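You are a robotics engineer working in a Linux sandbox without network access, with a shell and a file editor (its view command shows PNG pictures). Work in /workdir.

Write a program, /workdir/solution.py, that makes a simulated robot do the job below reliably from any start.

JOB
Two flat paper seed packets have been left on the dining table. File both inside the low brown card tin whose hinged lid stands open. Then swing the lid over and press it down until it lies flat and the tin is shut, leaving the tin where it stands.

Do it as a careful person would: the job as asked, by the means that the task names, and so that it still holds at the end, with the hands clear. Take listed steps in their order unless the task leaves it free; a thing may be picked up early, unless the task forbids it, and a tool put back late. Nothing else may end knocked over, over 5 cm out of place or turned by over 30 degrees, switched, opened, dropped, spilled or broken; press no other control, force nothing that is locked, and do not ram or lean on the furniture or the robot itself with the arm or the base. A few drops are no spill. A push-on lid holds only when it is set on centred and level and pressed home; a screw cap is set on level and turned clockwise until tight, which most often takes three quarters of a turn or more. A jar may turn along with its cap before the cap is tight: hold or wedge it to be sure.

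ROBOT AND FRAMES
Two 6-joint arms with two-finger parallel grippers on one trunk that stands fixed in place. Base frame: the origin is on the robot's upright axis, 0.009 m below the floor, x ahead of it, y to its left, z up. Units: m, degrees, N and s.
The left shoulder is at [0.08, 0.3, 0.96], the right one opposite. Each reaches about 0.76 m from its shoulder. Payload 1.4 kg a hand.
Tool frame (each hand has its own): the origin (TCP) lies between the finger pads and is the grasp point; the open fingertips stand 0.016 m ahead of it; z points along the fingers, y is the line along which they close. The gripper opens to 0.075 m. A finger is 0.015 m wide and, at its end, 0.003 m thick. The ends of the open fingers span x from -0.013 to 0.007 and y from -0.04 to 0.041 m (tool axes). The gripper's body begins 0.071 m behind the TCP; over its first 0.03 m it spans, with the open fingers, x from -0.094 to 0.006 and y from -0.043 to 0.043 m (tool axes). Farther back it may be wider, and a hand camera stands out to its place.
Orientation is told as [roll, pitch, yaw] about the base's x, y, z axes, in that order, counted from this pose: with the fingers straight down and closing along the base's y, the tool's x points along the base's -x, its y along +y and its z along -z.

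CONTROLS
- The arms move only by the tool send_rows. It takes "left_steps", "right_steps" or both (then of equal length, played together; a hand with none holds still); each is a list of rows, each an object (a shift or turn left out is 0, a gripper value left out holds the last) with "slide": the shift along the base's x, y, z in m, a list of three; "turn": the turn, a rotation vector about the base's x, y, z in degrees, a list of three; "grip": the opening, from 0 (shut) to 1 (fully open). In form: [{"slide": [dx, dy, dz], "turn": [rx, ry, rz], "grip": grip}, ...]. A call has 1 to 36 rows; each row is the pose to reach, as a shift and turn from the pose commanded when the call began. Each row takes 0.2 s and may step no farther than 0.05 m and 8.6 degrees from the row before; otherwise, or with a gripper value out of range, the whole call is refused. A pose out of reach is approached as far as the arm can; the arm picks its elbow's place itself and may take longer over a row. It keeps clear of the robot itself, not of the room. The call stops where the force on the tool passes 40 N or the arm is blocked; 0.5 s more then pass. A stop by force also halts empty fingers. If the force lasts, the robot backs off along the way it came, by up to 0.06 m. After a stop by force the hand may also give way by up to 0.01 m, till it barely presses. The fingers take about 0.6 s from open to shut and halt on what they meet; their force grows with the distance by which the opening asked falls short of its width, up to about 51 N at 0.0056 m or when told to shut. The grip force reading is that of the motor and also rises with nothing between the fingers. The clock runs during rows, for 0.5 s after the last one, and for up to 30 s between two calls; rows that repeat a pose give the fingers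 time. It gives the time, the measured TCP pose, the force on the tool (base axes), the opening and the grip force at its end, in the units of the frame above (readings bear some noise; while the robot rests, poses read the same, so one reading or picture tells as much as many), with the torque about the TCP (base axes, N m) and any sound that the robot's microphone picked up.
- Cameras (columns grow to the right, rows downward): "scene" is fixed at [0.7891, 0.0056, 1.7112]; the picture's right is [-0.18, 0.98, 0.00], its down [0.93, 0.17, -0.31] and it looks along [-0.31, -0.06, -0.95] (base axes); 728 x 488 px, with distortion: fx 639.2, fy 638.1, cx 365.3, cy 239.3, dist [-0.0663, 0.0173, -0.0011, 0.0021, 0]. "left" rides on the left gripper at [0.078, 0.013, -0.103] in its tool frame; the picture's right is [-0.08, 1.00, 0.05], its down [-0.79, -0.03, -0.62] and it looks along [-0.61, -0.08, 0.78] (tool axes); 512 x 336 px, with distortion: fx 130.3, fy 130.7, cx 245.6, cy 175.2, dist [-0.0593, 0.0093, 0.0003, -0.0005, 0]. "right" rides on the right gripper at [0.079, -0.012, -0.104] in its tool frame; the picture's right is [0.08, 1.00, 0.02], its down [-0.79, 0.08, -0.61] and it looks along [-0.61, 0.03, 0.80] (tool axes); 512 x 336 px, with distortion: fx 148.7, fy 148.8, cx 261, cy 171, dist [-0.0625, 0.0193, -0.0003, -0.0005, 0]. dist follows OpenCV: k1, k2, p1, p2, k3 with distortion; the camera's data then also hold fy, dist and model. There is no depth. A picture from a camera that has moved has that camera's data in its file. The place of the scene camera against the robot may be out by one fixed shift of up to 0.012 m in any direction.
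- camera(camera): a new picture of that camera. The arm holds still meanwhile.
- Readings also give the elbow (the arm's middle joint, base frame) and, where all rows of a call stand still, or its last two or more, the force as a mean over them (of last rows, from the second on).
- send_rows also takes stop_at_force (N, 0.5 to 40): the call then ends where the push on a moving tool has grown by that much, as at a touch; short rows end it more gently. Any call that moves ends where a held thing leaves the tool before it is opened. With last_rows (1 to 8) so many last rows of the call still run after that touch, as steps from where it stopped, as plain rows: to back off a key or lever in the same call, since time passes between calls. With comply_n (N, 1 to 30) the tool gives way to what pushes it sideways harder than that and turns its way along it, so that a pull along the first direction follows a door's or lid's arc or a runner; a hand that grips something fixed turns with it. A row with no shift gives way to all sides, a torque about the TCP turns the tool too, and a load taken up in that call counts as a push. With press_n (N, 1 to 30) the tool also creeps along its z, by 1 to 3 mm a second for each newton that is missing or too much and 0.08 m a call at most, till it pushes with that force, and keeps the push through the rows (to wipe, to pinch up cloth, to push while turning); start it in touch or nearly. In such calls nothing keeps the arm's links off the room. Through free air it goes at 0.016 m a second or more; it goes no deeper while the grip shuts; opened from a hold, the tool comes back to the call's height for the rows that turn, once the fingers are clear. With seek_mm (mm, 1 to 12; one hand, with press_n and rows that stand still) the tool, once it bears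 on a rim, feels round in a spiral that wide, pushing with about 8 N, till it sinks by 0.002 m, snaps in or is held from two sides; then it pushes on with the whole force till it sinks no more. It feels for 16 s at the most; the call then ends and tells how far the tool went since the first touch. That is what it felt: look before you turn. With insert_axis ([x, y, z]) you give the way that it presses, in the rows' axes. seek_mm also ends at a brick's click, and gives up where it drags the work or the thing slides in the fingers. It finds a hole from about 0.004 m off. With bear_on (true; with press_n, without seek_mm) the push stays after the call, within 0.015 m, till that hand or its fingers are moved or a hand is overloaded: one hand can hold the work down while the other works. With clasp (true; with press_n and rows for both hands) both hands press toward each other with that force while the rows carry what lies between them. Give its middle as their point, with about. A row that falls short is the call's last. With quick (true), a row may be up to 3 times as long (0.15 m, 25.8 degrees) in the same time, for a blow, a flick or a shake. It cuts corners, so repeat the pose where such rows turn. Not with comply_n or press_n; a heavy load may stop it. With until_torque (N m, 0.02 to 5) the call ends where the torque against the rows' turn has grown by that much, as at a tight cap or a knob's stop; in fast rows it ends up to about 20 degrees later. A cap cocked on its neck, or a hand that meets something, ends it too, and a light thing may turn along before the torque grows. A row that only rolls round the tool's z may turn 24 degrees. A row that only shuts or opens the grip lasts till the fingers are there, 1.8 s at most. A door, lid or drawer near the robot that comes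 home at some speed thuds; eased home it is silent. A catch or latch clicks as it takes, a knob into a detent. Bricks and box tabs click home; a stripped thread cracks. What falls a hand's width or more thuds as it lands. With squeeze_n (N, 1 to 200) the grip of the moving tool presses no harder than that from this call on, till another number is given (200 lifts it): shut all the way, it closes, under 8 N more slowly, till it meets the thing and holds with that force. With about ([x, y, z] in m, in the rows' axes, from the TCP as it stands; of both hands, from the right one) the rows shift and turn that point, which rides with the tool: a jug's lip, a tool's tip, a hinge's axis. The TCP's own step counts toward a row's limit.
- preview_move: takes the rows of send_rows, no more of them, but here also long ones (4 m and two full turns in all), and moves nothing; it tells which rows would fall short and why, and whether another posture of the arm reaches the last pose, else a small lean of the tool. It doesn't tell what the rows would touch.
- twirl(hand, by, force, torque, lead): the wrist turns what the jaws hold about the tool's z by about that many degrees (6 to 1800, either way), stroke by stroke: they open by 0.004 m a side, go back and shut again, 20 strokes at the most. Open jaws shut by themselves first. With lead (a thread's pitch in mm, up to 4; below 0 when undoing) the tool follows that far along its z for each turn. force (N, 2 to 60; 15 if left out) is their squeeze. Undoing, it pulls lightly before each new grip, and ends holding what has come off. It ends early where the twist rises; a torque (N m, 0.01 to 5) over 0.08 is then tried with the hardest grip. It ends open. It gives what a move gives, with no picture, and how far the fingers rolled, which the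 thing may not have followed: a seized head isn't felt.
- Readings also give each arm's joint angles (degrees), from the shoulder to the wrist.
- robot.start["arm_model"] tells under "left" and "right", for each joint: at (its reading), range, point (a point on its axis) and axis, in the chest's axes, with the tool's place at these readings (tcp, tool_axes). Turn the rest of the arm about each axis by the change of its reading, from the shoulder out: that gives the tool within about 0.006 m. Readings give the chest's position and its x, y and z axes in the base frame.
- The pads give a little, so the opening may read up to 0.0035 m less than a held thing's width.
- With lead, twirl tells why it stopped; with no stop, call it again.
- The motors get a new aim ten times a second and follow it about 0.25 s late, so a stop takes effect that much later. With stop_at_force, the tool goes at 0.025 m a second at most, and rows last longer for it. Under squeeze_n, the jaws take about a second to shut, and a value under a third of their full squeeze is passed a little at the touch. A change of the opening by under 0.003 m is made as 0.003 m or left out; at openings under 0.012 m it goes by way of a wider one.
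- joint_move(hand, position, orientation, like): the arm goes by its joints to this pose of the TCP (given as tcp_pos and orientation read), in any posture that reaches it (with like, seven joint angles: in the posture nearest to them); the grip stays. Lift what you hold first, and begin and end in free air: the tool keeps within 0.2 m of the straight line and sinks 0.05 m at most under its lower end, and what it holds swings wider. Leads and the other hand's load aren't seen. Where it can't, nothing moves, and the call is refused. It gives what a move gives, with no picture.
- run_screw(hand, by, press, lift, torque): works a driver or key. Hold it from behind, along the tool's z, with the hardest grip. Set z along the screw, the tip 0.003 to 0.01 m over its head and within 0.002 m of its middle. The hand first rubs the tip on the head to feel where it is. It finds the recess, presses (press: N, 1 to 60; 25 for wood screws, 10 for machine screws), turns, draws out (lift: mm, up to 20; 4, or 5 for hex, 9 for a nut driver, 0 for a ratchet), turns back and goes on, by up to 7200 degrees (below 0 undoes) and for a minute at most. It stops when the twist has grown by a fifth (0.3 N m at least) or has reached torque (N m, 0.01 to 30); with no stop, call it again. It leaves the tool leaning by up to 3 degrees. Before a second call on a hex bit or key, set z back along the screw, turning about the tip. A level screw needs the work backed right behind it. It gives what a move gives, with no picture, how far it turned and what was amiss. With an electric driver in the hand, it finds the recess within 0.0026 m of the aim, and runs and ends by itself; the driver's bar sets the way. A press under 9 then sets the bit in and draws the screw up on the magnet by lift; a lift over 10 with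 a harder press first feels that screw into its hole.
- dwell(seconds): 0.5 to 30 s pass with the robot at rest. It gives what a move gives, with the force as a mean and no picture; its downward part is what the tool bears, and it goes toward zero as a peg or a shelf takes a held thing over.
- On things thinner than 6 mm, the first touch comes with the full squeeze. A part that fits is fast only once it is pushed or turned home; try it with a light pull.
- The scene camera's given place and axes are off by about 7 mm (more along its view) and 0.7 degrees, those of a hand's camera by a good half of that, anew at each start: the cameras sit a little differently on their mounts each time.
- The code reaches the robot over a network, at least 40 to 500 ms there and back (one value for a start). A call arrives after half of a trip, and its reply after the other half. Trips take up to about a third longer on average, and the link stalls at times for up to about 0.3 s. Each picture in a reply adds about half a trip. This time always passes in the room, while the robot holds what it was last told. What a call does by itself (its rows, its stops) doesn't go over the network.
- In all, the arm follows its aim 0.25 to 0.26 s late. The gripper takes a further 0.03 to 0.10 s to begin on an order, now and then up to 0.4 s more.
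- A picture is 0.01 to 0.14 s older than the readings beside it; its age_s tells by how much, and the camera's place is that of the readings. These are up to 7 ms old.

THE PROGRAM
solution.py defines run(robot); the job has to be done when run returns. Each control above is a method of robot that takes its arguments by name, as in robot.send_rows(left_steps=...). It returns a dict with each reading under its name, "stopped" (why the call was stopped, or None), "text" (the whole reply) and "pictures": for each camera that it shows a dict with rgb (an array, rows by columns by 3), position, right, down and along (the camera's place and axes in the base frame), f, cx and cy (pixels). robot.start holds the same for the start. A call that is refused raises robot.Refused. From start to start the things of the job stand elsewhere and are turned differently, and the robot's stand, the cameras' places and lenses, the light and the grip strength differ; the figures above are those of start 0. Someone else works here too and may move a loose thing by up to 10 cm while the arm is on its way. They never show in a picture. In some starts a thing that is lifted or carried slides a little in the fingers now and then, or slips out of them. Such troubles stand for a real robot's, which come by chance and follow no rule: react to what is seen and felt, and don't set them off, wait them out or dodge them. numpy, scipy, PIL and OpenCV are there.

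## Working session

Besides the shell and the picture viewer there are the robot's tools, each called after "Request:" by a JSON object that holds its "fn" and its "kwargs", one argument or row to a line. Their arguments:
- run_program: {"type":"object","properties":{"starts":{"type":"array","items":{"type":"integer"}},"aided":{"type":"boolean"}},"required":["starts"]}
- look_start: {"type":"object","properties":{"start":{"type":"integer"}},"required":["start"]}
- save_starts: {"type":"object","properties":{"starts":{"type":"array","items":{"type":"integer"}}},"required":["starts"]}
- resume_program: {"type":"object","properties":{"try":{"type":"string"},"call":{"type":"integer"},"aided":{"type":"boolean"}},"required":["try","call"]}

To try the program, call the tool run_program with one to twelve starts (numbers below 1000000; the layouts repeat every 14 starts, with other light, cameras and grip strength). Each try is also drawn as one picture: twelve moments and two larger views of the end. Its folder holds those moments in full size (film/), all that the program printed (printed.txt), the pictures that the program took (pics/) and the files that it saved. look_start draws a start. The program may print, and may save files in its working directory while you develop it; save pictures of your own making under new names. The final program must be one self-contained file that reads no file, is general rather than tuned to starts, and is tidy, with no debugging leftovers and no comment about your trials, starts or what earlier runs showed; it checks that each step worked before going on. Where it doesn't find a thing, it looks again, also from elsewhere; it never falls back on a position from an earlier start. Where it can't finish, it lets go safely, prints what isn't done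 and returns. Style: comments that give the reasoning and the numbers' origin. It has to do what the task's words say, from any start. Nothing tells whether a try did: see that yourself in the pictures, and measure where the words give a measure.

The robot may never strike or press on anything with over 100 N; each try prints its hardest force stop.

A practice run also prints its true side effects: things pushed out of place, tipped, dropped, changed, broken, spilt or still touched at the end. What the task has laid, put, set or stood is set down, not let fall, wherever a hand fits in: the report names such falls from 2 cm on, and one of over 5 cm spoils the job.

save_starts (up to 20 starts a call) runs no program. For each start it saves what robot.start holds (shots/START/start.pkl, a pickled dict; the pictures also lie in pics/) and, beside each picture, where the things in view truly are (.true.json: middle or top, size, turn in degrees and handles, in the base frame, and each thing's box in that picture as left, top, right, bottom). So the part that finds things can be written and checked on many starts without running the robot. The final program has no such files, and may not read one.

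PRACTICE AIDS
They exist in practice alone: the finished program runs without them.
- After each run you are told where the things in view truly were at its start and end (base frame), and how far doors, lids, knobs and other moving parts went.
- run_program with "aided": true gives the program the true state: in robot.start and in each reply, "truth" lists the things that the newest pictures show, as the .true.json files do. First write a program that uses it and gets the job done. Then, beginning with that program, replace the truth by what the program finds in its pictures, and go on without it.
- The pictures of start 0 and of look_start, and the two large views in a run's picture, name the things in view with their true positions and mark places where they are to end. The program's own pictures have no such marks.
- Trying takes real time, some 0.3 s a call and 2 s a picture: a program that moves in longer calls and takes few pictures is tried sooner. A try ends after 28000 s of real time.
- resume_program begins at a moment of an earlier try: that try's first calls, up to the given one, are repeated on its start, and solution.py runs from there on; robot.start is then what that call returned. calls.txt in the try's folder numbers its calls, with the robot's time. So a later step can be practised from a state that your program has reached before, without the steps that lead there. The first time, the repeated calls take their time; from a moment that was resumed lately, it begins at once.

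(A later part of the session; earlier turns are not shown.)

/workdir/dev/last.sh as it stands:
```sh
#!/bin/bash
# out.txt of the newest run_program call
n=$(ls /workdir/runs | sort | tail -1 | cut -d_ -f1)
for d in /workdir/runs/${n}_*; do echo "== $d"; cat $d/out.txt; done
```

```bash
cd /workdir; dev/last.sh | grep -v -e ' track' -e ' drag' -e survey -e 'above tin' -e ' by lid' -e 'behind lid' | sed 's/ F \[[^]]*\]//' | cut -c1-150
```

```text
== /workdir/runs/014_start0
3 pinch right cost 1.19 [-0.272 73.3 9.8 15.4 0.023]
3 slide right cost 0.23 [72.8 80.7 88.0 0.528 -0.964 -0.057 -0.002 0.431]
7   look right True [210 210] 0 [3.3 -3.0 -3.2]
25   look right True [14 14] 0 [0.570 -0.629 -3.5]
25 over tip [-22 -320 64] w54.6 0.000  rel [13 61 73] z [2 0 -2 3 1]
29 gripped tip [-3 -274 12] w2.0 11.1  rel [17 8 17] z [11 8 18 7 4]
32 lifted tip [19 -273 108] w2.0 11.3  rel [6 17 15] z [96 105 114 73 63] exp [24 0 21] [116 127 97 109]
32 lay right cost 1.13 [66.9 36.6 -60.7 -0.004 0.006]
35   look right True [29 29] 0 [0.218 9.3 2.7]
37   look right False None 0 None
37 near tip [288 20 77] w2.2 11.8  rel [7 13 18] z [60 62 76 41 41] exp [24 0 21] [35 61 73 99]
39 down tip [270 13 42] w2.2 11.3  rel [5 9 17] z [29 8 42 28 20] exp [24 0 21] [-1 26 38 65]
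41 opened tip [269 14 41] w25.2 0.000  rel [4 39 20] z [7 8 8 7 13]
44 out tip [260 -14 122] w25.2 0.100  rel [26 78 93] z [7 5 8 6 11]
47 pinch right cost 2.07 [0.190 52.2 31.0 -6.9 0.096]
47 slide left cost 0.28 [-91.1 88.1 94.2 0.827 0.766 -0.047 0.004 -0.391]
51   look left True [223 226] 2 [-1.0 -3.0 -0.692]
53 SETBACK the packet is no longer where it was
56 pinch right cost 2.18 [0.204 81.6 15.9 3.5 0.072]
56 slide left cost 0.29 [-78.6 83.0 92.1 0.697 0.383 0.024 -0.006 0.611]
62 SETBACK the packet is no longer where it was
65 pinch right cost 2.32 [0.214 80.8 16.6 4.7 0.080]
65 slide left cost 0.30 [-5.7 74.6 91.8 -0.870 0.583 -0.047 0.008 0.072]
88   look right True [58 58] 0 [2.3 -3.8 1.1]
88 over tip [-18 164 71] w54.9 0.100  rel [19 48 77] z [1 -2 -4 2 2]
92 gripped tip [-5 211 7] w1.7 50.6  rel [16 -4 13] z [6 6 13 8 2]
95 lifted tip [75 211 106] w2.0 10.8  rel [2 11 14] z [89 100 111 67 53] exp [26 0 19] [112 97 117 101]
95 lay right cost 2.64 [62.6 43.2 -62.6 -0.007 0.025]
99   look right True [41 41] 0 [-4.3 -0.079 2.2]
99 near tip [267 19 73] w2.0 11.7  rel [11 14 17] z [57 65 44 45 55] exp [26 0 19] [96 62 67 33]
101 down tip [256 11 46] w2.0 11.3  rel [9 11 15] z [34 44 51 25 27] exp [26 0 19] [69 35 40 6]
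103 opened tip [255 12 46] w24.9 0.100  rel [14 31 33] z [7 5 7 7 11]
106 out tip [242 -12 123] w24.9 0.000  rel [25 72 99] z [8 11 7 8 7]
== /workdir/runs/014_start4
3 pinch right cost 1.06 [0.211 82.9 15.7 1.6 0.089]
3 slide left cost 0.06 [-10.9 90.0 90.2 -1.0 -0.890 -0.004 0.003 0.044]
7   look left True [201 201] 1 [1.2 0.537 -3.0]
24   look right True [22 22] 0 [-0.775 0.769 -0.613]
24 over tip [-19 169 68] w55.0 0.000  rel [37 59 79] z [2 1 0 2 1]
28 gripped tip [-6 212 5] w1.8 10.2  rel [31 6 20] z [5 6 13 5 1]
31 lifted tip [83 213 108] w1.8 10.2  rel [8 26 21] z [88 107 117 62 88] exp [28 0 19] [102 116 101 115]
31 lay right cost 0.90 [13.0 49.1 -65.9 -0.010 -0.005]
35 near tip [256 -1 67] w1.8 9.9  rel [19 22 22] z [50 53 43 43 55] exp [28 0 19] [27 65 51 90]
37 down tip [236 5 41] w1.8 10.7  rel [28 7 22] z [31 58 29 7 29] exp [28 0 19] [0 39 25 64]
39 opened tip [236 4 39] w24.8 0.000  rel [27 12 23] z [26 18 52 27 6]
42 out tip [215 -2 130] w24.8 0.100  rel [48 68 112] z [10 5 20 15 8]
45 pinch right cost 1.09 [-0.140 -43.0 18.7 9.9 0.092]
45 slide right cost 0.33 [0.598 60.5 97.3 -0.715 -0.309 -0.046 0.022 -0.044]
49   look right True [85 85] 1 [0.149 -3.5 1.6]
55   look right True [151 151] 1 [2.2 3.3 -1.2]
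56 SETBACK the packet is no longer where it was
59 pinch right cost 1.07 [-0.229 -65.2 16.5 25.0 0.039]
59 slide right cost 0.12 [-101.3 90.0 90.0 0.750 0.705 0.004 0.020 0.026]
65 SETBACK the packet is no longer where it was
68 pinch right cost 1.11 [-0.126 -42.3 18.9 14.0 0.090]
68 slide right cost 0.05 [-1.1 89.3 89.4 -1.6 0.195 0.004 -0.006 0.003]
78 SETBACK the packet is no longer where it was
== /workdir/runs/014_start7
3 pinch left cost 1.84 [0.047 -86.8 42.8 -21.6 0.064]
3 slide right cost 0.21 [-108.1 90.0 77.0 0.683 0.262 -0.059 0.018 0.098]
7 SETBACK the packet is no longer where it was
9 pinch left cost 1.94 [0.051 -95.0 44.5 -19.2 0.042]
9 slide right cost 0.13 [123.3 88.0 90.4 0.702 0.456 0.014 -0.011 -0.004]
18   look right True [89 89] 1 [0.965 -2.3 -2.0]
29 over tip [-12 90 67] w55.0 0.100  rel [-22 36 97] z [2 2 1 1 1]
33 gripped tip [-1 47 5] w0.0 40.5  rel [-13 4 35] z [2 2 -2 0 1]
36 lifted tip [35 45 101] w0.0 40.7  rel [45 57 101] z [2 2 -2 0 1] exp [-14 0 11] [140 108 108 76]
36 lay left cost 1.20 [47.5 54.6 -152.3 0.000 0.009]
40   look left True [67 68] 0 [2.2 2.9 0.605]
40 near tip [56 306 58] w0.0 40.8  rel [113 -34 162] z [3] exp [-14 0 11] [65 17 87 39]
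42 down tip [73 296 41] w0.0 40.7  rel [118 -58 154] z [3] exp [-14 0 11] [49 1 70 22]
44 opened tip [74 296 43] w25.0 0.100  rel [115 -57 156] z [3]
47 out tip [74 275 130] w25.0 0.100  rel [89 -42 239] z [3]
51 pinch left cost 1.76 [0.033 -83.0 40.4 -25.0 0.078]
51 slide left cost 0.12 [-130.8 74.1 74.3 0.314 0.941 0.012 -0.011 0.169]
71   look left True [64 64] 0 [-0.150 -1.3 2.8]
71 over tip [-20 76 69] w55.0 0.100  rel [-8 38 102] z [0 3 -8 -7 1]
74 SETBACK stopped in row 1 (left hand): the force on the tool passed its limit at 40 N (the readings are from after the stop); the commanded pose is 
77 pinch left cost 1.62 [0.036 -81.4 41.3 -23.4 0.091]
77 slide right cost 0.16 [116.0 70.2 77.9 0.608 -0.781 0.028 -0.010 -0.271]
97 over tip [-15 82 66] w55.9 0.100  rel [-7 31 103] z [1 -2 -2 3 2]
101 gripped tip [-4 35 3] w0.8 46.4  rel [-20 1 39] z [3 7 0 -1 3]
104 lifted tip [83 36 100] w0.8 46.3  rel [-8 22 43] z [79 85 99 66 47] exp [-14 0 14] [136 101 114 79]
104 lay left cost 0.93 [-34.7 50.1 -65.1 -0.001 -0.004]
108   look left True [39 42] 0 [3.7 1.9 0.334]
108 near tip [133 228 45] w0.4 44.4  rel [3 2 45] z [25 21 50 36 8] exp [-14 0 14] [83 42 62 22]
110 down tip [113 241 21] w0.4 44.1  rel [4 -14 42] z [12 11 26 22 8] exp [-14 0 14] [58 18 38 -3]
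112 opened tip [113 241 21] w25.5 0.000  rel [5 -12 45] z [8 6 10 11 8]
115 out tip [93 237 113] w25.5 0.000  rel [21 30 130] z [7 6 10 10 6]
== /workdir/runs/014_start9
3 pinch right cost 1.56 [-0.288 80.5 12.3 5.4 0.044]
3 slide right cost 0.13 [-57.2 89.9 90.3 -0.140 0.953 0.001 0.011 -0.058]
15 SETBACK the packet is no longer where it was
18 pinch right cost 1.56 [-0.285 79.0 12.7 9.3 0.026]
18 slide right cost 0.05 [-95.4 88.5 90.9 0.477 -0.110 0.003 0.006 0.035]
30 SETBACK the packet is no longer where it was
33 pinch right cost 1.44 [-0.297 77.7 12.3 10.1 0.036]
33 slide right cost 0.05 [26.5 89.2 89.7 -0.783 -0.812 0.002 0.001 0.001]
54   look right True [36 36] 1 [1.2 1.6 -2.2]
54 over tip [-18 -343 66] w55.1 0.000  rel [14 59 85] z [1 2 -2 -2 2]
58 gripped tip [-6 -297 8] w2.0 10.8  rel [21 7 26] z [6 5 12 6 1]
61 lifted tip [34 -297 110] w2.0 10.8  rel [6 19 22] z [96 105 116 73 60] exp [26 0 20] [112 124 102 115]
61 lay right cost 1.28 [75.2 35.4 -53.8 0.001 0.004]
66   look right False None 1 None
66 near tip [253 -120 79] w2.0 11.6  rel [16 15 19] z [63 77 47 48 61] exp [26 0 20] [32 56 78 102]
68 down tip [235 -125 48] w2.0 11.6  rel [16 6 21] z [37 45 25 24 18] exp [26 0 20] [1 26 47 71]
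70 opened tip [235 -125 46] w24.9 0.000  rel [23 13 20] z [28 32 60 30 8]
73 out tip [225 -155 126] w24.9 0.100  rel [61 71 94] z [8 5 5 7 9]
76 pinch right cost 1.78 [0.227 93.0 29.7 -8.8 0.085]
76 slide left cost 0.27 [66.2 83.4 93.5 0.513 -0.195 -0.076 -0.009 0.095]
87 SETBACK the packet is no longer where it was
```

```bash
cd /workdir && ls && wc -l parts/* dev/hook.py && cat parts/p1_geo.py parts/p2_map.py parts/p3_packet.py
```

```text
__pycache__
dev
parts
pics
runs
shots
solution.py
start0
tab.py
  158 parts/p1_geo.py
  163 parts/p2_map.py
   87 parts/p3_packet.py
  148 parts/p4_tin.py
  241 parts/p5_arm.py
  258 parts/p6_plan.py
  184 parts/p7_job.py
   40 dev/hook.py
 1279 total
"""File two seed packets in the card tin and shut its lid."""

import copy
from dataclasses import astuple, dataclass, replace

import cv2
import numpy as np
from numpy.linalg import norm
from scipy.interpolate import interp1d
from scipy.spatial.transform import Rotation, Slerp

UP = np.array([0.0, 0.0, 1.0])
FINGERS_DOWN = np.diag([-1.0, 1.0, -1.0])

TABLE_Z = 0.75
PACKET_LENGTH, PACKET_WIDTH, PACKET_THICK = 0.078, 0.052, 0.005
FULL_OPENING = 0.075
TIP = np.array([0.0055, 0.0, 0.016])
CAMERA = np.array([0.083, 0.0, -0.107])


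class Setback(Exception):
    """A step did not work; the job takes stock and tries again."""


# ---------------------------------------------------------------- geometry

def turn(vector):
    """The rotation matrix of a rotation vector in degrees."""
    return Rotation.from_rotvec(np.asarray(vector, float), degrees=True).as_matrix()


def turn_vector(matrix):
    return Rotation.from_matrix(matrix).as_rotvec(degrees=True)


def nearest_rotation(matrix):
    """Readings are rounded, so their axes are made orthonormal again."""
    u, _, vt = np.linalg.svd(np.array(matrix, float))
    return u @ vt


def tool_axes(yaw, pitch, spin):
    """Fingers along a heading and pitched down (90: straight down). At a spin of 0 or 180
    their tips are level with each other, at 90 or -90 one lies over the other."""
    angles = np.stack(np.broadcast_arrays(yaw, pitch - 90, -spin), axis=-1)
    tools = Rotation.from_euler("ZYZ", angles.reshape(-1, 3), degrees=True).as_matrix()
    return tools.reshape(angles.shape + (3,)) @ FINGERS_DOWN


def heading(yaw):
    return np.stack([np.cos(np.radians(yaw)), np.sin(np.radians(yaw)), 0.0 * yaw], axis=-1)


def corners(xs, ys, zs):
    return np.array([[x, y, z] for x in xs for y in ys for z in zs])


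def box_gap(points, low, high):
    """Distance from a box, negative inside it."""
    out = np.maximum(low - points, points - high)
    return norm(np.maximum(out, 0), axis=-1) + np.minimum(out.max(axis=-1), 0)


def bearing(vector):
    return np.degrees(np.arctan2(vector[1], vector[0]))


def wrap(angle, period=360.0):
    return (angle + period / 2) % period - period / 2


def apply(matrices, vectors):
    return (matrices @ vectors[..., None])[..., 0]


def angle_about(axis, start, end):
    """The turn about a unit axis that takes one vector round to the other's side."""
    return np.degrees(np.arctan2(np.cross(start, end) @ axis,
                                 (start * end).sum(axis=-1) - (start @ axis) * (end @ axis)))


def eased(steps):
    """Shares of a way, up to 1, that start and end gently and never advance by over 1/steps."""
    share = np.linspace(0, 1, int(1.5 * steps) + 3)[1:]
    return share * share * (3 - 2 * share)


def robust_fit(residuals, x, spread, rounds=5):
    """Gauss-Newton with Cauchy weights; residuals are in units of their noise,
    and `spread` is how far each unknown is expected to lie from zero."""
    prior = 1 / np.asarray(spread) ** 2
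    for _ in range(rounds):
        r = residuals(x)
        steps = np.diag(np.asarray(spread) * 1e-3)
        jac = np.stack([(residuals(x + s) - r) / s.sum() for s in steps], axis=1)
        weight = 1 / (1 + r * r)
        x = x - np.linalg.solve(jac.T @ (weight[:, None] * jac) + np.diag(prior),
                                jac.T @ (weight * r) + prior * x)
    return x


# ---------------------------------------------------------------- pictures

def blur(image, sigma):
    return cv2.GaussianBlur(image.astype(np.float32), (0, 0), sigma)


def sample(image, uv):
    """Bilinear lookup at an array of pixel places of any shape."""
    flat = uv.reshape(uv.shape[0], -1, 2).astype(np.float32)
    out = cv2.remap(image, flat, None, cv2.INTER_LINEAR, borderMode=cv2.BORDER_REPLICATE)
    return out.reshape(uv.shape[:-1] + image.shape[2:])


def level_grid(centre, half, pitch, yaw=0.0):
    """A level square of points; its rows advance along `yaw`, its columns to the left."""
    steps = np.arange(-round(half / pitch), round(half / pitch) + 1) * pitch
    return (np.asarray(centre) + steps[:, None, None] * heading(yaw)
            + steps[None, :, None] * heading(yaw + 90))


class View:
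    """A picture with its camera. Colours are kept as logarithms, so that exposure
    and colour cast drop out of all differences."""

    def __init__(self, picture):
        self.log = np.log(np.asarray(picture["rgb"], np.float32) + 8)
        self.position = np.array(picture["position"], float)
        self.axes = nearest_rotation([picture[k] for k in ("right", "down", "along")]).T
        self.focal = np.array([picture["f"], picture.get("fy", picture["f"])])
        self.middle = np.array([picture["cx"], picture["cy"]])
        self.distortion = np.array(picture.get("dist", np.zeros(5)), float)

    def moved(self, shift, rotation=(0, 0, 0)):
        other = copy.copy(self)
        other.position = self.position + shift
        other.axes = turn(rotation) @ self.axes
        return other

    def project(self, points):
        local = (points - self.position) @ self.axes
        depth = np.maximum(local[..., 2], 1e-3)
        x, y = local[..., 0] / depth, local[..., 1] / depth
        k1, k2, p1, p2, k3 = self.distortion
        r2 = np.minimum(x * x + y * y, 8.0)  # the lens model ends outside the picture
        gain = 1 + r2 * (k1 + r2 * (k2 + r2 * k3))
        gain += 2 * np.clip(p1 * y + p2 * x, -0.02, 0.02)
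        return np.stack([x * gain + p2 * r2, y * gain + p1 * r2], -1) * self.focal + self.middle

    def shows(self, uv):
        return np.all((uv > 1) & (uv < np.array(self.log.shape[1::-1]) - 2), axis=-1)

    def colours(self, points):
        """The log colours at these points, and whether each is in the picture."""
        uv = self.project(points)
        return sample(self.log, uv), self.shows(uv)


# ---------------------------------------------------------------- the table as a map

GRAIN_PITCH = 0.00125  # a little finer than a pixel of the scene camera


def wood_grain(colours, shown, mostly_wood):
    """The fine pattern of the bare table top in a rectified picture, and where that is."""
    red, green, blue = np.moveaxis(blur(colours, 1), -1, 0)
    grey = colours.mean(axis=2)
    tone = np.dstack([red - blue, red - green, (red + green + blue) / 3])
    sure = shown & mostly_wood & (grey > np.log(70))  # brighter than the black fingers
    if not sure.any():
        return np.zeros_like(grey), np.zeros_like(grey)
    wood = shown & np.all(np.abs(tone - np.median(tone[sure], axis=0)) < [0.22, 0.11, 0.45], -1)
    wood &= np.abs(blur(grey, 1) - blur(grey, 3)) < 0.09  # outlines are bolder than grain
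    wood = cv2.erode(wood.astype(np.float32), np.ones((7, 7)))

    def local_mean(image, sigma):
        return blur(image * wood, sigma) / (blur(wood, sigma) + 1e-6)

    grain = (local_mean(grey, 1) - local_mean(grey, 4)) * wood
    grain /= np.sqrt(local_mean(grain ** 2, 10) + 0.004 ** 2)
    return np.clip(grain, -2.5, 2.5).astype(np.float32), wood


class TableMap:
    """The wood grain as the scene camera sees it. Matching a hand camera's picture to it
    tells where that camera truly is among the things that the scene camera found."""

    def __init__(self, scene):
        self.grid = level_grid([0.55, 0, TABLE_Z], 0.8, GRAIN_PITCH)
        self.grain = np.zeros(self.grid.shape[:2], np.float32)
        self.wood = np.zeros_like(self.grain)
        self.add(scene)
        self.colour = np.median(scene.colours(level_grid([0.55, 0, TABLE_Z], 0.2, 0.005))[0], axis=(0, 1))

    def add(self, scene):
        """Fill in what earlier pictures did not show."""
        ahead = (np.abs(self.grid[..., 0] - 0.58) < 0.12) & (np.abs(self.grid[..., 1]) < 0.25)
        grain, wood = wood_grain(*scene.colours(self.grid), ahead)
        self.grain = np.where(self.wood > 0, self.grain, grain)
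        self.wood = np.maximum(self.wood, wood)

    def matches(self, view, centre, search):
        """Patches of grain: where the view puts them, where the map has them, and a
        weight matrix, as a patch is pinned better across the grain than along it."""
        half, k = 160, 20 if search > 10 else 14
        corner = np.round((centre - self.grid[0, 0])[:2] / GRAIN_PITCH).astype(int) - half
        i0, j0 = np.clip(corner, search, len(self.grid) - 2 * half - search - 1)
        grid = self.grid[i0:i0 + 2 * half, j0:j0 + 2 * half]
        colours, shown = view.colours(grid)
        # Grain seen at less than 27 degrees over the table is smeared.
        shown &= norm(grid - view.position, axis=2) < 2.2 * (view.position[2] - TABLE_Z)
        grain, wood = wood_grain(colours, shown, self.wood[i0:i0 + 2 * half, j0:j0 + 2 * half] > 0)

        def around(i, j, n):
            return np.s_[i - n:i + n + 1, j - n:j + n + 1]

        found = []
        for i in range(k, 2 * half - k, 12):
            for j in range(k, 2 * half - k, 12):
                if (wood[around(i, j, k)].mean() < 0.5
                        or self.wood[around(i + i0, j + j0, k)].mean() < 0.3):
                    continue
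                fit = cv2.matchTemplate(self.grain[around(i + i0, j + j0, k + search)],
                                        grain[around(i, j, k)], cv2.TM_CCORR_NORMED)
                _, top, _, (b, a) = cv2.minMaxLoc(fit)
                if top < 0.35 or min(a, b) < 1 or max(a, b) >= 2 * search:
                    continue
                e = fit[around(a, b, 1)].astype(float)
                mixed = (e[0, 2] + e[2, 0] - e[2, 2] - e[0, 0]) / 4
                sharpness = np.array([[2 * top - e[2, 1] - e[0, 1], mixed],
                                      [mixed, 2 * top - e[1, 2] - e[1, 0]]])
                if np.linalg.det(sharpness) < 1e-9:
                    continue
                rest = np.linalg.solve(2 * sharpness, [e[2, 1] - e[0, 1], e[1, 2] - e[1, 0]])
                shift = (np.array([a, b]) - search + rest) * GRAIN_PITCH
                weight = top * np.linalg.cholesky(sharpness / np.trace(sharpness)).T
                found.append((grid[i, j], grid[i, j, :2] + shift, weight))
        return found

    def register(self, view, centre, doubt):
        """The view with its camera at its true place, or None if the grain doesn't match."""
        x = np.zeros(6)
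        self.dbg = None  #D
        for search in (36, 6, 3):  # pixels; the first covers all the stated camera errors
            now = view.moved(x[:3], x[3:])
            found = self.matches(now, centre, search)
            if len(found) < 10:
                return None
            seen, mapped, weight = map(np.array, zip(*found))
            if search > 10:
                _, agree = cv2.estimateAffine2D(seen[:, :2] * 1000, mapped * 1000,
                                                ransacReprojThreshold=4.0)
                seen, mapped, weight = (a[agree.ravel() > 0] for a in (seen, mapped, weight))
            rays = (seen - now.position) @ now.axes

            def misses(x):
                trial = view.moved(x[:3], x[3:])
                d = rays @ trial.axes.T
                hit = trial.position + d * (TABLE_Z - trial.position[2]) / d[:, 2:]
                return np.einsum("nij,nj->ni", weight, hit[:, :2] - mapped).ravel() / 0.0004

            x = robust_fit(misses, x, doubt * np.repeat([0.02, 3.0], 3), rounds=8)
        good = norm(misses(x).reshape(-1, 2), axis=1) < 1.5
        self.dbg = (int(good.sum()), len(good))  #D
        if good.sum() < 12 or good.mean() < 0.7 or norm(x[3:]) > 12:
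            return None
        return view.moved(x[:3], x[3:])


@dataclass
class Edge:
    """The table's edge that faces the robot."""
    yaw: float       # of the direction that leads from it onto the table
    distance: float  # from the robot's axis
    ends: tuple      # how far it runs to the right (negative) and to the left

    def point(self, along, inward=0.0):
        return (np.multiply.outer(self.distance + inward, heading(self.yaw))
                + np.multiply.outer(along, heading(self.yaw + 90)) + TABLE_Z * UP)

    def inward(self, points):
        return points @ heading(self.yaw) - self.distance

    def along(self, points):
        return points @ heading(self.yaw + 90)


def find_edge(scene, table):
    """The longest straight step from the darker floor up to the table's wood."""
    def steps(yaw, distances, places, gap):
        points = (distances[:, None, None] * heading(yaw) + TABLE_Z * UP
                  + places[None, :, None] * heading(yaw + 90))
        near, far = (scene.colours(points + s * heading(yaw))[0].mean(axis=2) for s in (-gap, gap))
        cells = (points + 0.016 * heading(yaw) - table.grid[0, 0])[..., 1::-1] / GRAIN_PITCH
        return np.exp(far) - np.exp(near), far - near, sample(table.wood, cells)

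    distances, places = np.arange(0.15, 0.55, 0.003), np.arange(-0.8, 0.8, 0.008)
    lines = []
    for yaw in range(-60, 61):
        _, ratio, wood = steps(yaw, distances, places, 0.006)
        length = (np.clip(ratio, -0.3, 0.3) * wood).sum(axis=1)
        lines.append((length.max(), yaw, distances[length.argmax()]))
    _, yaw, distance = max(lines)

    offsets = np.arange(-0.012, 0.0121, 0.0005)
    rise, ratio, wood = steps(yaw, distance + offsets, places, 0.0015)
    seen = (ratio.max(axis=0) > 0.12) & (wood[len(offsets) // 2] > 0.5)
    places, offsets = places[seen], offsets[rise.argmax(axis=0)][seen]
    if len(places) < 25:
        return None
    line = np.zeros(2)
    for noise in (0.003, 0.001):
        line = robust_fit(lambda x: (x[0] + x[1] * places - offsets) / noise, line, [0.01, 0.05])
    places = places[np.abs(line[0] + line[1] * places - offsets) < 0.002]
    # Lone hits are chairs and floorboards that happen to cross the line.
    places = places[(np.abs(places - places[:, None]) < 0.05).sum(axis=1) >= 6]
    if len(places) < 25:
        return None
    return Edge(yaw - np.degrees(line[1]), distance + line[0], (places.min(), places.max()))


# ---------------------------------------------------------------- finding the packets

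@dataclass
class Packet:
    centre: np.ndarray  # of its upper face
    yaw: float          # of its length, from the title band to the plain end
    score: float


def packet_outline(centre, yaw):
    """The corners of a packet and the middles of its sides."""
    local = np.delete(corners((-0.5, 0, 0.5), (-0.5, 0, 0.5), (1,)), 4, axis=0)
    return local @ np.stack(np.broadcast_arrays(
        PACKET_LENGTH * heading(yaw), PACKET_WIDTH * heading(yaw + 90), centre), axis=-2)


def packet_patterns(pitch):
    """Three patterns for a packet whose rows run from its title band to its plain end:
    the brightness of its print, its outline, and paper against the ground round it."""
    fine = 4
    rows, cols = (2 * round((side / 2 + 0.005) / pitch) + 1
                  for side in (PACKET_LENGTH, PACKET_WIDTH))
    a, b = np.meshgrid(*[((np.arange(n * fine) + 0.5) / fine - n / 2) * pitch * 1000
                         for n in (rows, cols)], indexing="ij")
    left, b = b > 0, np.abs(b)
    end, side = np.abs(a) - PACKET_LENGTH * 500, b - PACKET_WIDTH * 500
    # In mm from the middle: a 17 mm dark band with a light title, a picture, a line of text.
    ink = np.ones_like(a)
    ink[a < -22] = 0.0
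    ink[(np.abs(a + 30.5) < 3.5) & (b < 22)] = 0.45
    ink[np.hypot((a - 3) / 15, b / 20) < 1] = 0.6
    ink[(np.abs(a - 32) < 2) & (b < 20)] = 0.75
    paper = (end < 0) & (side < 0)
    ends = (np.abs(end) < 1.5) & (side < -2)
    sides = (np.abs(side) < 1.5) & (end < -2)
    edges = [ends & (a < 0), ends & (a > 0), sides & left, sides & ~left]
    return [cv2.resize(p.astype(np.float32), (cols, rows), interpolation=cv2.INTER_AREA)
            for p in (ink, paper, *edges)]


def packet_scores(colours, patterns, pitch):
    """How well a packet fits at each place of a rectified picture, 1 at best."""
    ink, paper, *edges = patterns
    rim, band = round(0.0065 / pitch), round(0.025 / pitch)
    brightness, ink = (blur(p, 0.0015 / pitch) for p in (np.exp(colours.mean(axis=2)), ink))
    # Any dark border resembles the band, so the part below the band is also judged alone.
    printed = sum(cv2.matchTemplate(brightness[part], ink[part], cv2.TM_CCOEFF_NORMED)
                  for part in (np.s_[rim:-rim, rim:-rim], np.s_[band:-rim, rim:-rim])) / 2
    along, across = ((g * g).sum(axis=2) for g in np.gradient(blur(colours, 0.7), axis=(0, 1)))
    direction = (along - across) / (along + across + (20 * pitch) ** 2)
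    outlined = [cv2.matchTemplate(direction, sign * edge / edge.sum(), cv2.TM_CCORR)
                for sign, edge in zip((1, 1, -1, -1), edges)]
    outlined = np.sort(outlined, axis=0)[:3].mean(axis=0)
    # Wood and tin are both warmer in colour than paper or green ink.
    coolness = colours[..., 2] - colours[..., 0]
    paler = cv2.matchTemplate(coolness, paper, cv2.TM_CCOEFF_NORMED)
    return 0.5 * printed + 0.3 * outlined + 0.2 * paler


def best_packet(view, centre, reach, yaws, pitch):
    patterns = packet_patterns(pitch)
    found = []
    for yaw in yaws:
        grid = level_grid(centre, reach + 0.047, pitch, yaw)
        trim = (patterns[0].shape[0] - patterns[0].shape[1]) // 2
        grid = grid[:, trim:-trim]
        colours, shown = view.colours(grid)
        scores = packet_scores(colours, patterns, pitch)
        di, dj = (n // 2 for n in patterns[0].shape)
        scores *= shown[di:-di, dj:-dj]
        peaks = (scores == cv2.dilate(scores, np.ones((9, 9)))) & (scores > 0.3)
        found += [Packet(grid[i + di, j + dj], yaw, float(scores[i, j]))
                  for i, j in np.argwhere(peaks)]
    return sorted(found, key=lambda p: -p.score)


def find_packets(view, centre, reach, yaws=range(0, 360, 8), least=0.58):
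    rough = []
    for p in best_packet(view, centre, reach, yaws, 0.0025):
        if len(rough) < 6 and all(norm(p.centre - q.centre) > 0.03 for q in rough):
            rough.append(p)
    fine = []
    for p in rough:
        fine += best_packet(view, p.centre, 0.005, p.yaw + np.arange(-6, 7), 0.00075)[:1]
    return sorted((p for p in fine if p.score > least), key=lambda p: -p.score)
```

```bash
cd /workdir && cat parts/p5_arm.py
```

```text
# ---------------------------------------------------------------- an arm

JOINTS = [0, 1, 3, 4, 5, 6]  # the third of the seven readings is fixed at zero
JOINT_STIFFNESS = np.array([80, 80, 80, 10, 10, 10])
FRICTION_LAG = np.array([0.2, 0.8, 0.5, 0.45, 0.3, 0.25])


class Chain:
    """The kinematics of one arm, for many poses at once."""

    def __init__(self, start, side):
        model, chest = start["arm_model"][side], np.array(start["chest position"])
        self.rest = np.array(model["at"])[JOINTS]
        self.low, self.high = np.array(model["range"])[JOINTS].T
        self.points = np.array(model["point"])[JOINTS] + chest
        self.axes = np.array(model["axis"])[JOINTS]
        self.axes /= norm(self.axes, axis=1, keepdims=True)
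        self.tcp = np.array(model["tcp"]) + chest
        self.tool = nearest_rotation(model["tool_axes"]).T
        upper, fore = np.diff(self.points[1:4], axis=0)
        straight = self.rest[2] - angle_about(self.axes[2], upper, fore)
        self.low[2] = max(self.low[2], straight + 12)  # a stretched elbow has no hold on the reach

    def forward(self, joints):
        """TCP, tool axes, and each joint's point and axis, for rows of joint angles."""
        rot, shift = np.tile(np.eye(3), (len(joints), 1, 1)), np.zeros((len(joints), 3))
        points, axes = [], []
        for angle, axis, point in zip((joints - self.rest).T, self.axes, self.points):
            points.append(rot @ point + shift)
            axes.append(rot @ axis)
            rot = rot @ turn(angle[:, None] * axis)
            shift = points[-1] - rot @ point
        return rot @ self.tcp + shift, rot @ self.tool, np.stack(points, 1), np.stack(axes, 1)

    def inverse(self, tcps, tools):
        """Joint angles for rows of poses. Joints 2 to 4 are parallel and the axes of 5 and 6
        meet in the arm's plane, so within the joints' ranges there is a single solution."""
        (base, shoulder, elbow, fourth, fifth, sixth), (a1, a2, _, _, a5, a6) = self.points, self.axes
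        wrist = sixth + a6 * (a6 @ (fifth - sixth))
        hand = tools @ self.tool.T
        aim = tcps + hand @ (wrist - self.tcp) - base
        q1 = angle_about(a1, wrist - base, aim)
        unturn = turn(-q1[:, None] * a1)
        aim, hand = base + apply(unturn, aim), unturn @ hand
        pitch = angle_about(a2, a6, hand @ a6)
        link = turn(pitch[:, None] * a2)
        hand = link.swapaxes(1, 2) @ hand
        aim += link @ (fourth - wrist) - shoulder
        upper, fore = elbow - shoulder, fourth - elbow
        cosine = ((aim * aim).sum(axis=1) - upper @ upper - fore @ fore) / (2 * norm(upper) * norm(fore))
        q3 = np.degrees(np.arccos(np.clip(cosine, -1, 1))) - angle_about(a2, upper, fore)
        q2 = angle_about(a2, upper + turn(q3[:, None] * a2) @ fore, aim)
        joints = self.rest + np.stack([q1, q2, q3, pitch - q2 - q3, angle_about(a5, a6, hand @ a6),
                                       angle_about(a6, a5 @ hand, a5)], axis=1)
        middle = (self.low + self.high) / 2
        return middle + wrap(joints - middle)

    def solve(self, tips, tools):
        return self.inverse(tips - tools @ TIP, tools)

    def slack(self, joints):
        """Degrees left to the nearest end of a joint; negative where a pose is out of reach."""
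        return np.minimum(joints - self.low, self.high - joints).min(axis=-1)

    def balls(self, joints, hand):
        """Balls that enclose the arm, as rows of x, y, z, radius; `hand` has those that
        ride with the tool. The links and wrist motors are about 0.09 m thick."""
        tcp, tool, points, _ = self.forward(joints)
        mix = np.array([[0, 2, 2, 0, 0, 0], [0, 0, 4, 0, 0, 0], [0, 0, 3, 1, 0, 0], [0, 0, 2, 2, 0, 0],
                        [0, 0, 1, 3, 0, 0], [0, 0, 0, 4, 0, 0], [0, 0, 0, 0, 4, 0]]) / 4
        centres = np.hstack([mix @ points, tcp[:, None] + hand[:, :3] @ tool.swapaxes(1, 2)])
        return centres, np.r_[np.full(len(mix), 0.046), hand[:, 3]]


def hand_balls(opening):
    """The gripper as balls in its tool frame."""
    balls = [[-0.0445, 0, z, 0.035] for z in (-0.115, -0.15)]  # motor
    balls += [[x, y, -0.085, 0.014] for x in (-0.082, -0.044, -0.006) for y in (-0.03, 0, 0.03)]
    balls += [[*CAMERA, 0.028], [0.04, 0, -0.11, 0.02]]  # camera and its stalk
    for side in (-1, 1):
        balls += [[x, side * (opening / 2 + 0.019), -0.077, 0.014] for x in (-0.078, -0.044, -0.01)]
        balls += [[0.003 - 0.027 * t, side * (opening / 2 + 0.001 + 0.008 * t), 0.013 - 0.07 * t,
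                   0.003 + 0.014 * t] for t in (0, 0.15, 0.35, 0.65, 1)]
    return np.array(balls)


def rows_needed(places, tools, step):
    """The running count of rows along a way, at `step` and 7 degrees a row."""
    turns = norm(turn_vector(tools[1:] @ tools[:-1].swapaxes(1, 2)), axis=1)
    return np.cumsum([0, *np.maximum(norm(np.diff(places, axis=0), axis=1) / step, turns / 7) + 1e-6])


class Arm:
    def __init__(self, robot, side, table):
        self.robot, self.side, self.table = robot, side, table
        self.chain = Chain(robot.start, side)
        self.note(robot.start)
        self.command = self.read_tcp, self.read_tool
        self.lags = np.array([-FRICTION_LAG, FRICTION_LAG])
        self.shift, self.twist = np.zeros(3), np.eye(3)
        self.mount_errors = []
        self.located_at = np.full(6, np.inf)

    def note(self, reply):
        self.reply = reply
        self.read_tcp = np.array(reply[self.side + "_tcp_pos"])
        angles = reply[self.side + "_orientation"]
        self.read_tool = Rotation.from_euler("xyz", angles, degrees=True).as_matrix() @ FINGERS_DOWN
        self.opening = reply[self.side + "_gripper_width"]
        self.joints = self.joints_for(self.read_tcp, self.read_tool)

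    def joints_for(self, tcp, tool):
        return self.chain.inverse(tcp[None], tool[None])[0]

    @property
    def tool(self):
        return self.twist @ self.read_tool

    @property
    def tip(self):
        return self.read_tcp + self.shift + self.tool @ TIP

    def bulk(self):
        """A few large balls round the arm as it stands."""
        centres, radii = self.chain.balls(self.joints[None], np.array([[-0.01, 0, -0.07, 0.12]]))
        return list(zip(centres[0], radii))

    def send(self, tcps, tools, opening=None, **options):
        """Command these poses, in rows and calls no longer than the robot takes."""
        poses = [self.command]
        for tcp, tool in zip(tcps, tools):
            way, rotation = poses[-1][0] - tcp, turn_vector(poses[-1][1] @ tool.T)
            count = int(max(norm(way) / 0.045, norm(rotation) / 8)) + 1
            poses += [(tcp + k * way, turn(k * rotation) @ tool) for k in np.arange(count)[::-1] / count]
        for first in range(1, len(poses), 36):
            part = poses[first:first + 36]
            rows = [{"slide": (tcp - self.command[0]).tolist(),
                     "turn": turn_vector(tool @ self.command[1].T).tolist()} for tcp, tool in part]
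            if opening is not None:
                rows[0]["grip"] = opening / FULL_OPENING
            self.note(self.robot.send_rows(**{self.side + "_steps": rows}, **options))
            if self.reply["stopped"]:
                self.command = self.read_tcp, self.read_tool
                raise Setback(self.reply["stopped"])
            self.command = part[-1]

    def grip(self, opening, **options):
        return self.send([self.command[0]], [self.command[1]], opening, **options)

    def postures(self, tips, tools):
        """Joint angles for true poses. At a joint's end the tool's angle yields, not its place."""
        tips, tools = tips - self.shift, self.twist.T @ tools
        for _ in range(6):
            joints = self.chain.inverse(tips - self.twist @ tools @ TIP, tools)
            joints = np.clip(joints, self.chain.low + 1.5, self.chain.high - 1.5)
            tcps, tools = self.chain.forward(joints)[:2]
        if np.abs(tcps + self.twist @ tools @ TIP - tips).max() > 0.01:
            raise Setback("a pose is out of reach")
        return joints

    def drive(self, joints, push=None, **options):
        lag = np.clip(self.joints_for(*self.command) - self.joints, *self.lags)
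        aims = []
        for step, joint in zip(np.diff(joints, axis=0, prepend=self.joints[None]), joints):
            lag = np.clip(lag + 8 * step, *self.lags)
            aims.append(joint + lag)
        if push is not None:
            tcps, tools, points, axes = self.chain.forward(joints)
            levers = np.cross(axes, (tcps + tools @ TIP)[:, None] - points)
            aims += np.degrees(levers @ push / JOINT_STIFFNESS)
        aims = np.clip(aims, self.chain.low, self.chain.high)
        self.send(*self.chain.forward(aims)[:2], **options)
        if push is None:
            surprise = np.clip(joints[-1] - self.joints, -0.6, 0.6)
            driven = lag == self.lags
            self.lags += surprise * (0.8 * driven + 0.5 * driven[::-1])
            self.lags[1] = np.maximum(self.lags[1], self.lags[0] + 0.1)

    def move(self, tips, tools=None, step=0.02, **options):
        """The fingertips go straight to a pose, or through several, by at most `step` a row."""
        tips = np.vstack([self.tip, tips])
        tools = np.broadcast_to(self.tool if tools is None else tools, (len(tips) - 1, 3, 3))
        tools = np.vstack([self.tool[None], tools])
        rows = rows_needed(tips, tools, step)
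        at = eased(rows[-1]) * rows[-1]
        self.drive(self.postures(interp1d(rows, tips, axis=0)(at),
                                 Slerp(rows, Rotation.from_matrix(tools))(at).as_matrix()), **options)

    def swing(self, stations):
        """The joints go straight through these postures."""
        fine = np.vstack([np.linspace(a, b, 30) for a, b in zip([self.joints, *stations], stations)])
        rows = rows_needed(*self.chain.forward(fine)[:2], 0.035)
        self.drive(interp1d(rows, fine, axis=0)(eased(rows[-1]) * rows[-1]))

    def see_fingertips(self, view):
        camera = self.read_tool.T @ (view.position - self.read_tcp)
        seen = []
        for side in (-1, 1):
            tip = TIP + [0, side * 0.0391, 0]
            across = np.cross(tip - camera, [0.25, 0, 1])
            along = np.cross(across, tip - camera)
            steps = np.linspace(-0.016, 0.016, 129)
            grid = (tip + steps[:, None, None] * along / norm(along)
                    + steps[None, :, None] * across / norm(across))
            light = np.exp(view.colours(self.read_tcp + grid @ self.read_tool.T)[0]).max(axis=2)
            finger, ground = np.percentile(light, [1, 50])
            count, labels = cv2.connectedComponents(np.uint8(light < (finger + ground) / 2))
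            dark = np.argwhere(labels > 0)
            if count != 2 or ground < 2 * finger or not labels[0].any() or labels[-8:].any():
                return
            end = dark[:, 0].max()
            point = dark[dark[:, 0] > end - 5, 1]
            if np.ptp(point) > 28:
                return
            seen.append((tip, grid[end, round(point.mean())] - camera))
        squash = [np.eye(3) - np.outer(ray, ray) / (ray @ ray) for _, ray in seen]
        error = np.linalg.solve(sum(squash) + 0.01 * np.eye(3),
                                sum(s @ (tip - camera) for s, (tip, _) in zip(squash, seen)))
        if norm(error) < 0.015:
            self.mount_errors.append(error)

    def look(self):
        view = View(self.robot.camera(camera=self.side)["pictures"][self.side])
        if self.opening > FULL_OPENING - 0.0005:
            self.see_fingertips(view)
        if self.mount_errors:
            view = view.moved(self.read_tool @ np.median(self.mount_errors, axis=0))
        lever = view.position - self.read_tcp
        guess = view.moved(self.shift + self.twist @ lever - lever, turn_vector(self.twist))
        doubt = min(1, 0.1 + np.abs(self.joints - self.located_at).max() / 150)
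        true = self.table.register(guess, (guess.position + self.tip) / 2, doubt)
        self.located = true is not None
        if true is None or self.table.dbg[0] < 40 or doubt < 0.4 and norm(true.position - guess.position) > 0.003: say('  look', self.side, self.located, self.table.dbg, len(self.mount_errors), None if true is None else (true.position - guess.position) * 1000)  #D
        if true is None:
            return guess
        self.located_at = self.joints
        self.twist = true.axes @ view.axes.T
        self.shift = true.position - self.twist @ lever - self.read_tcp
        return true
```

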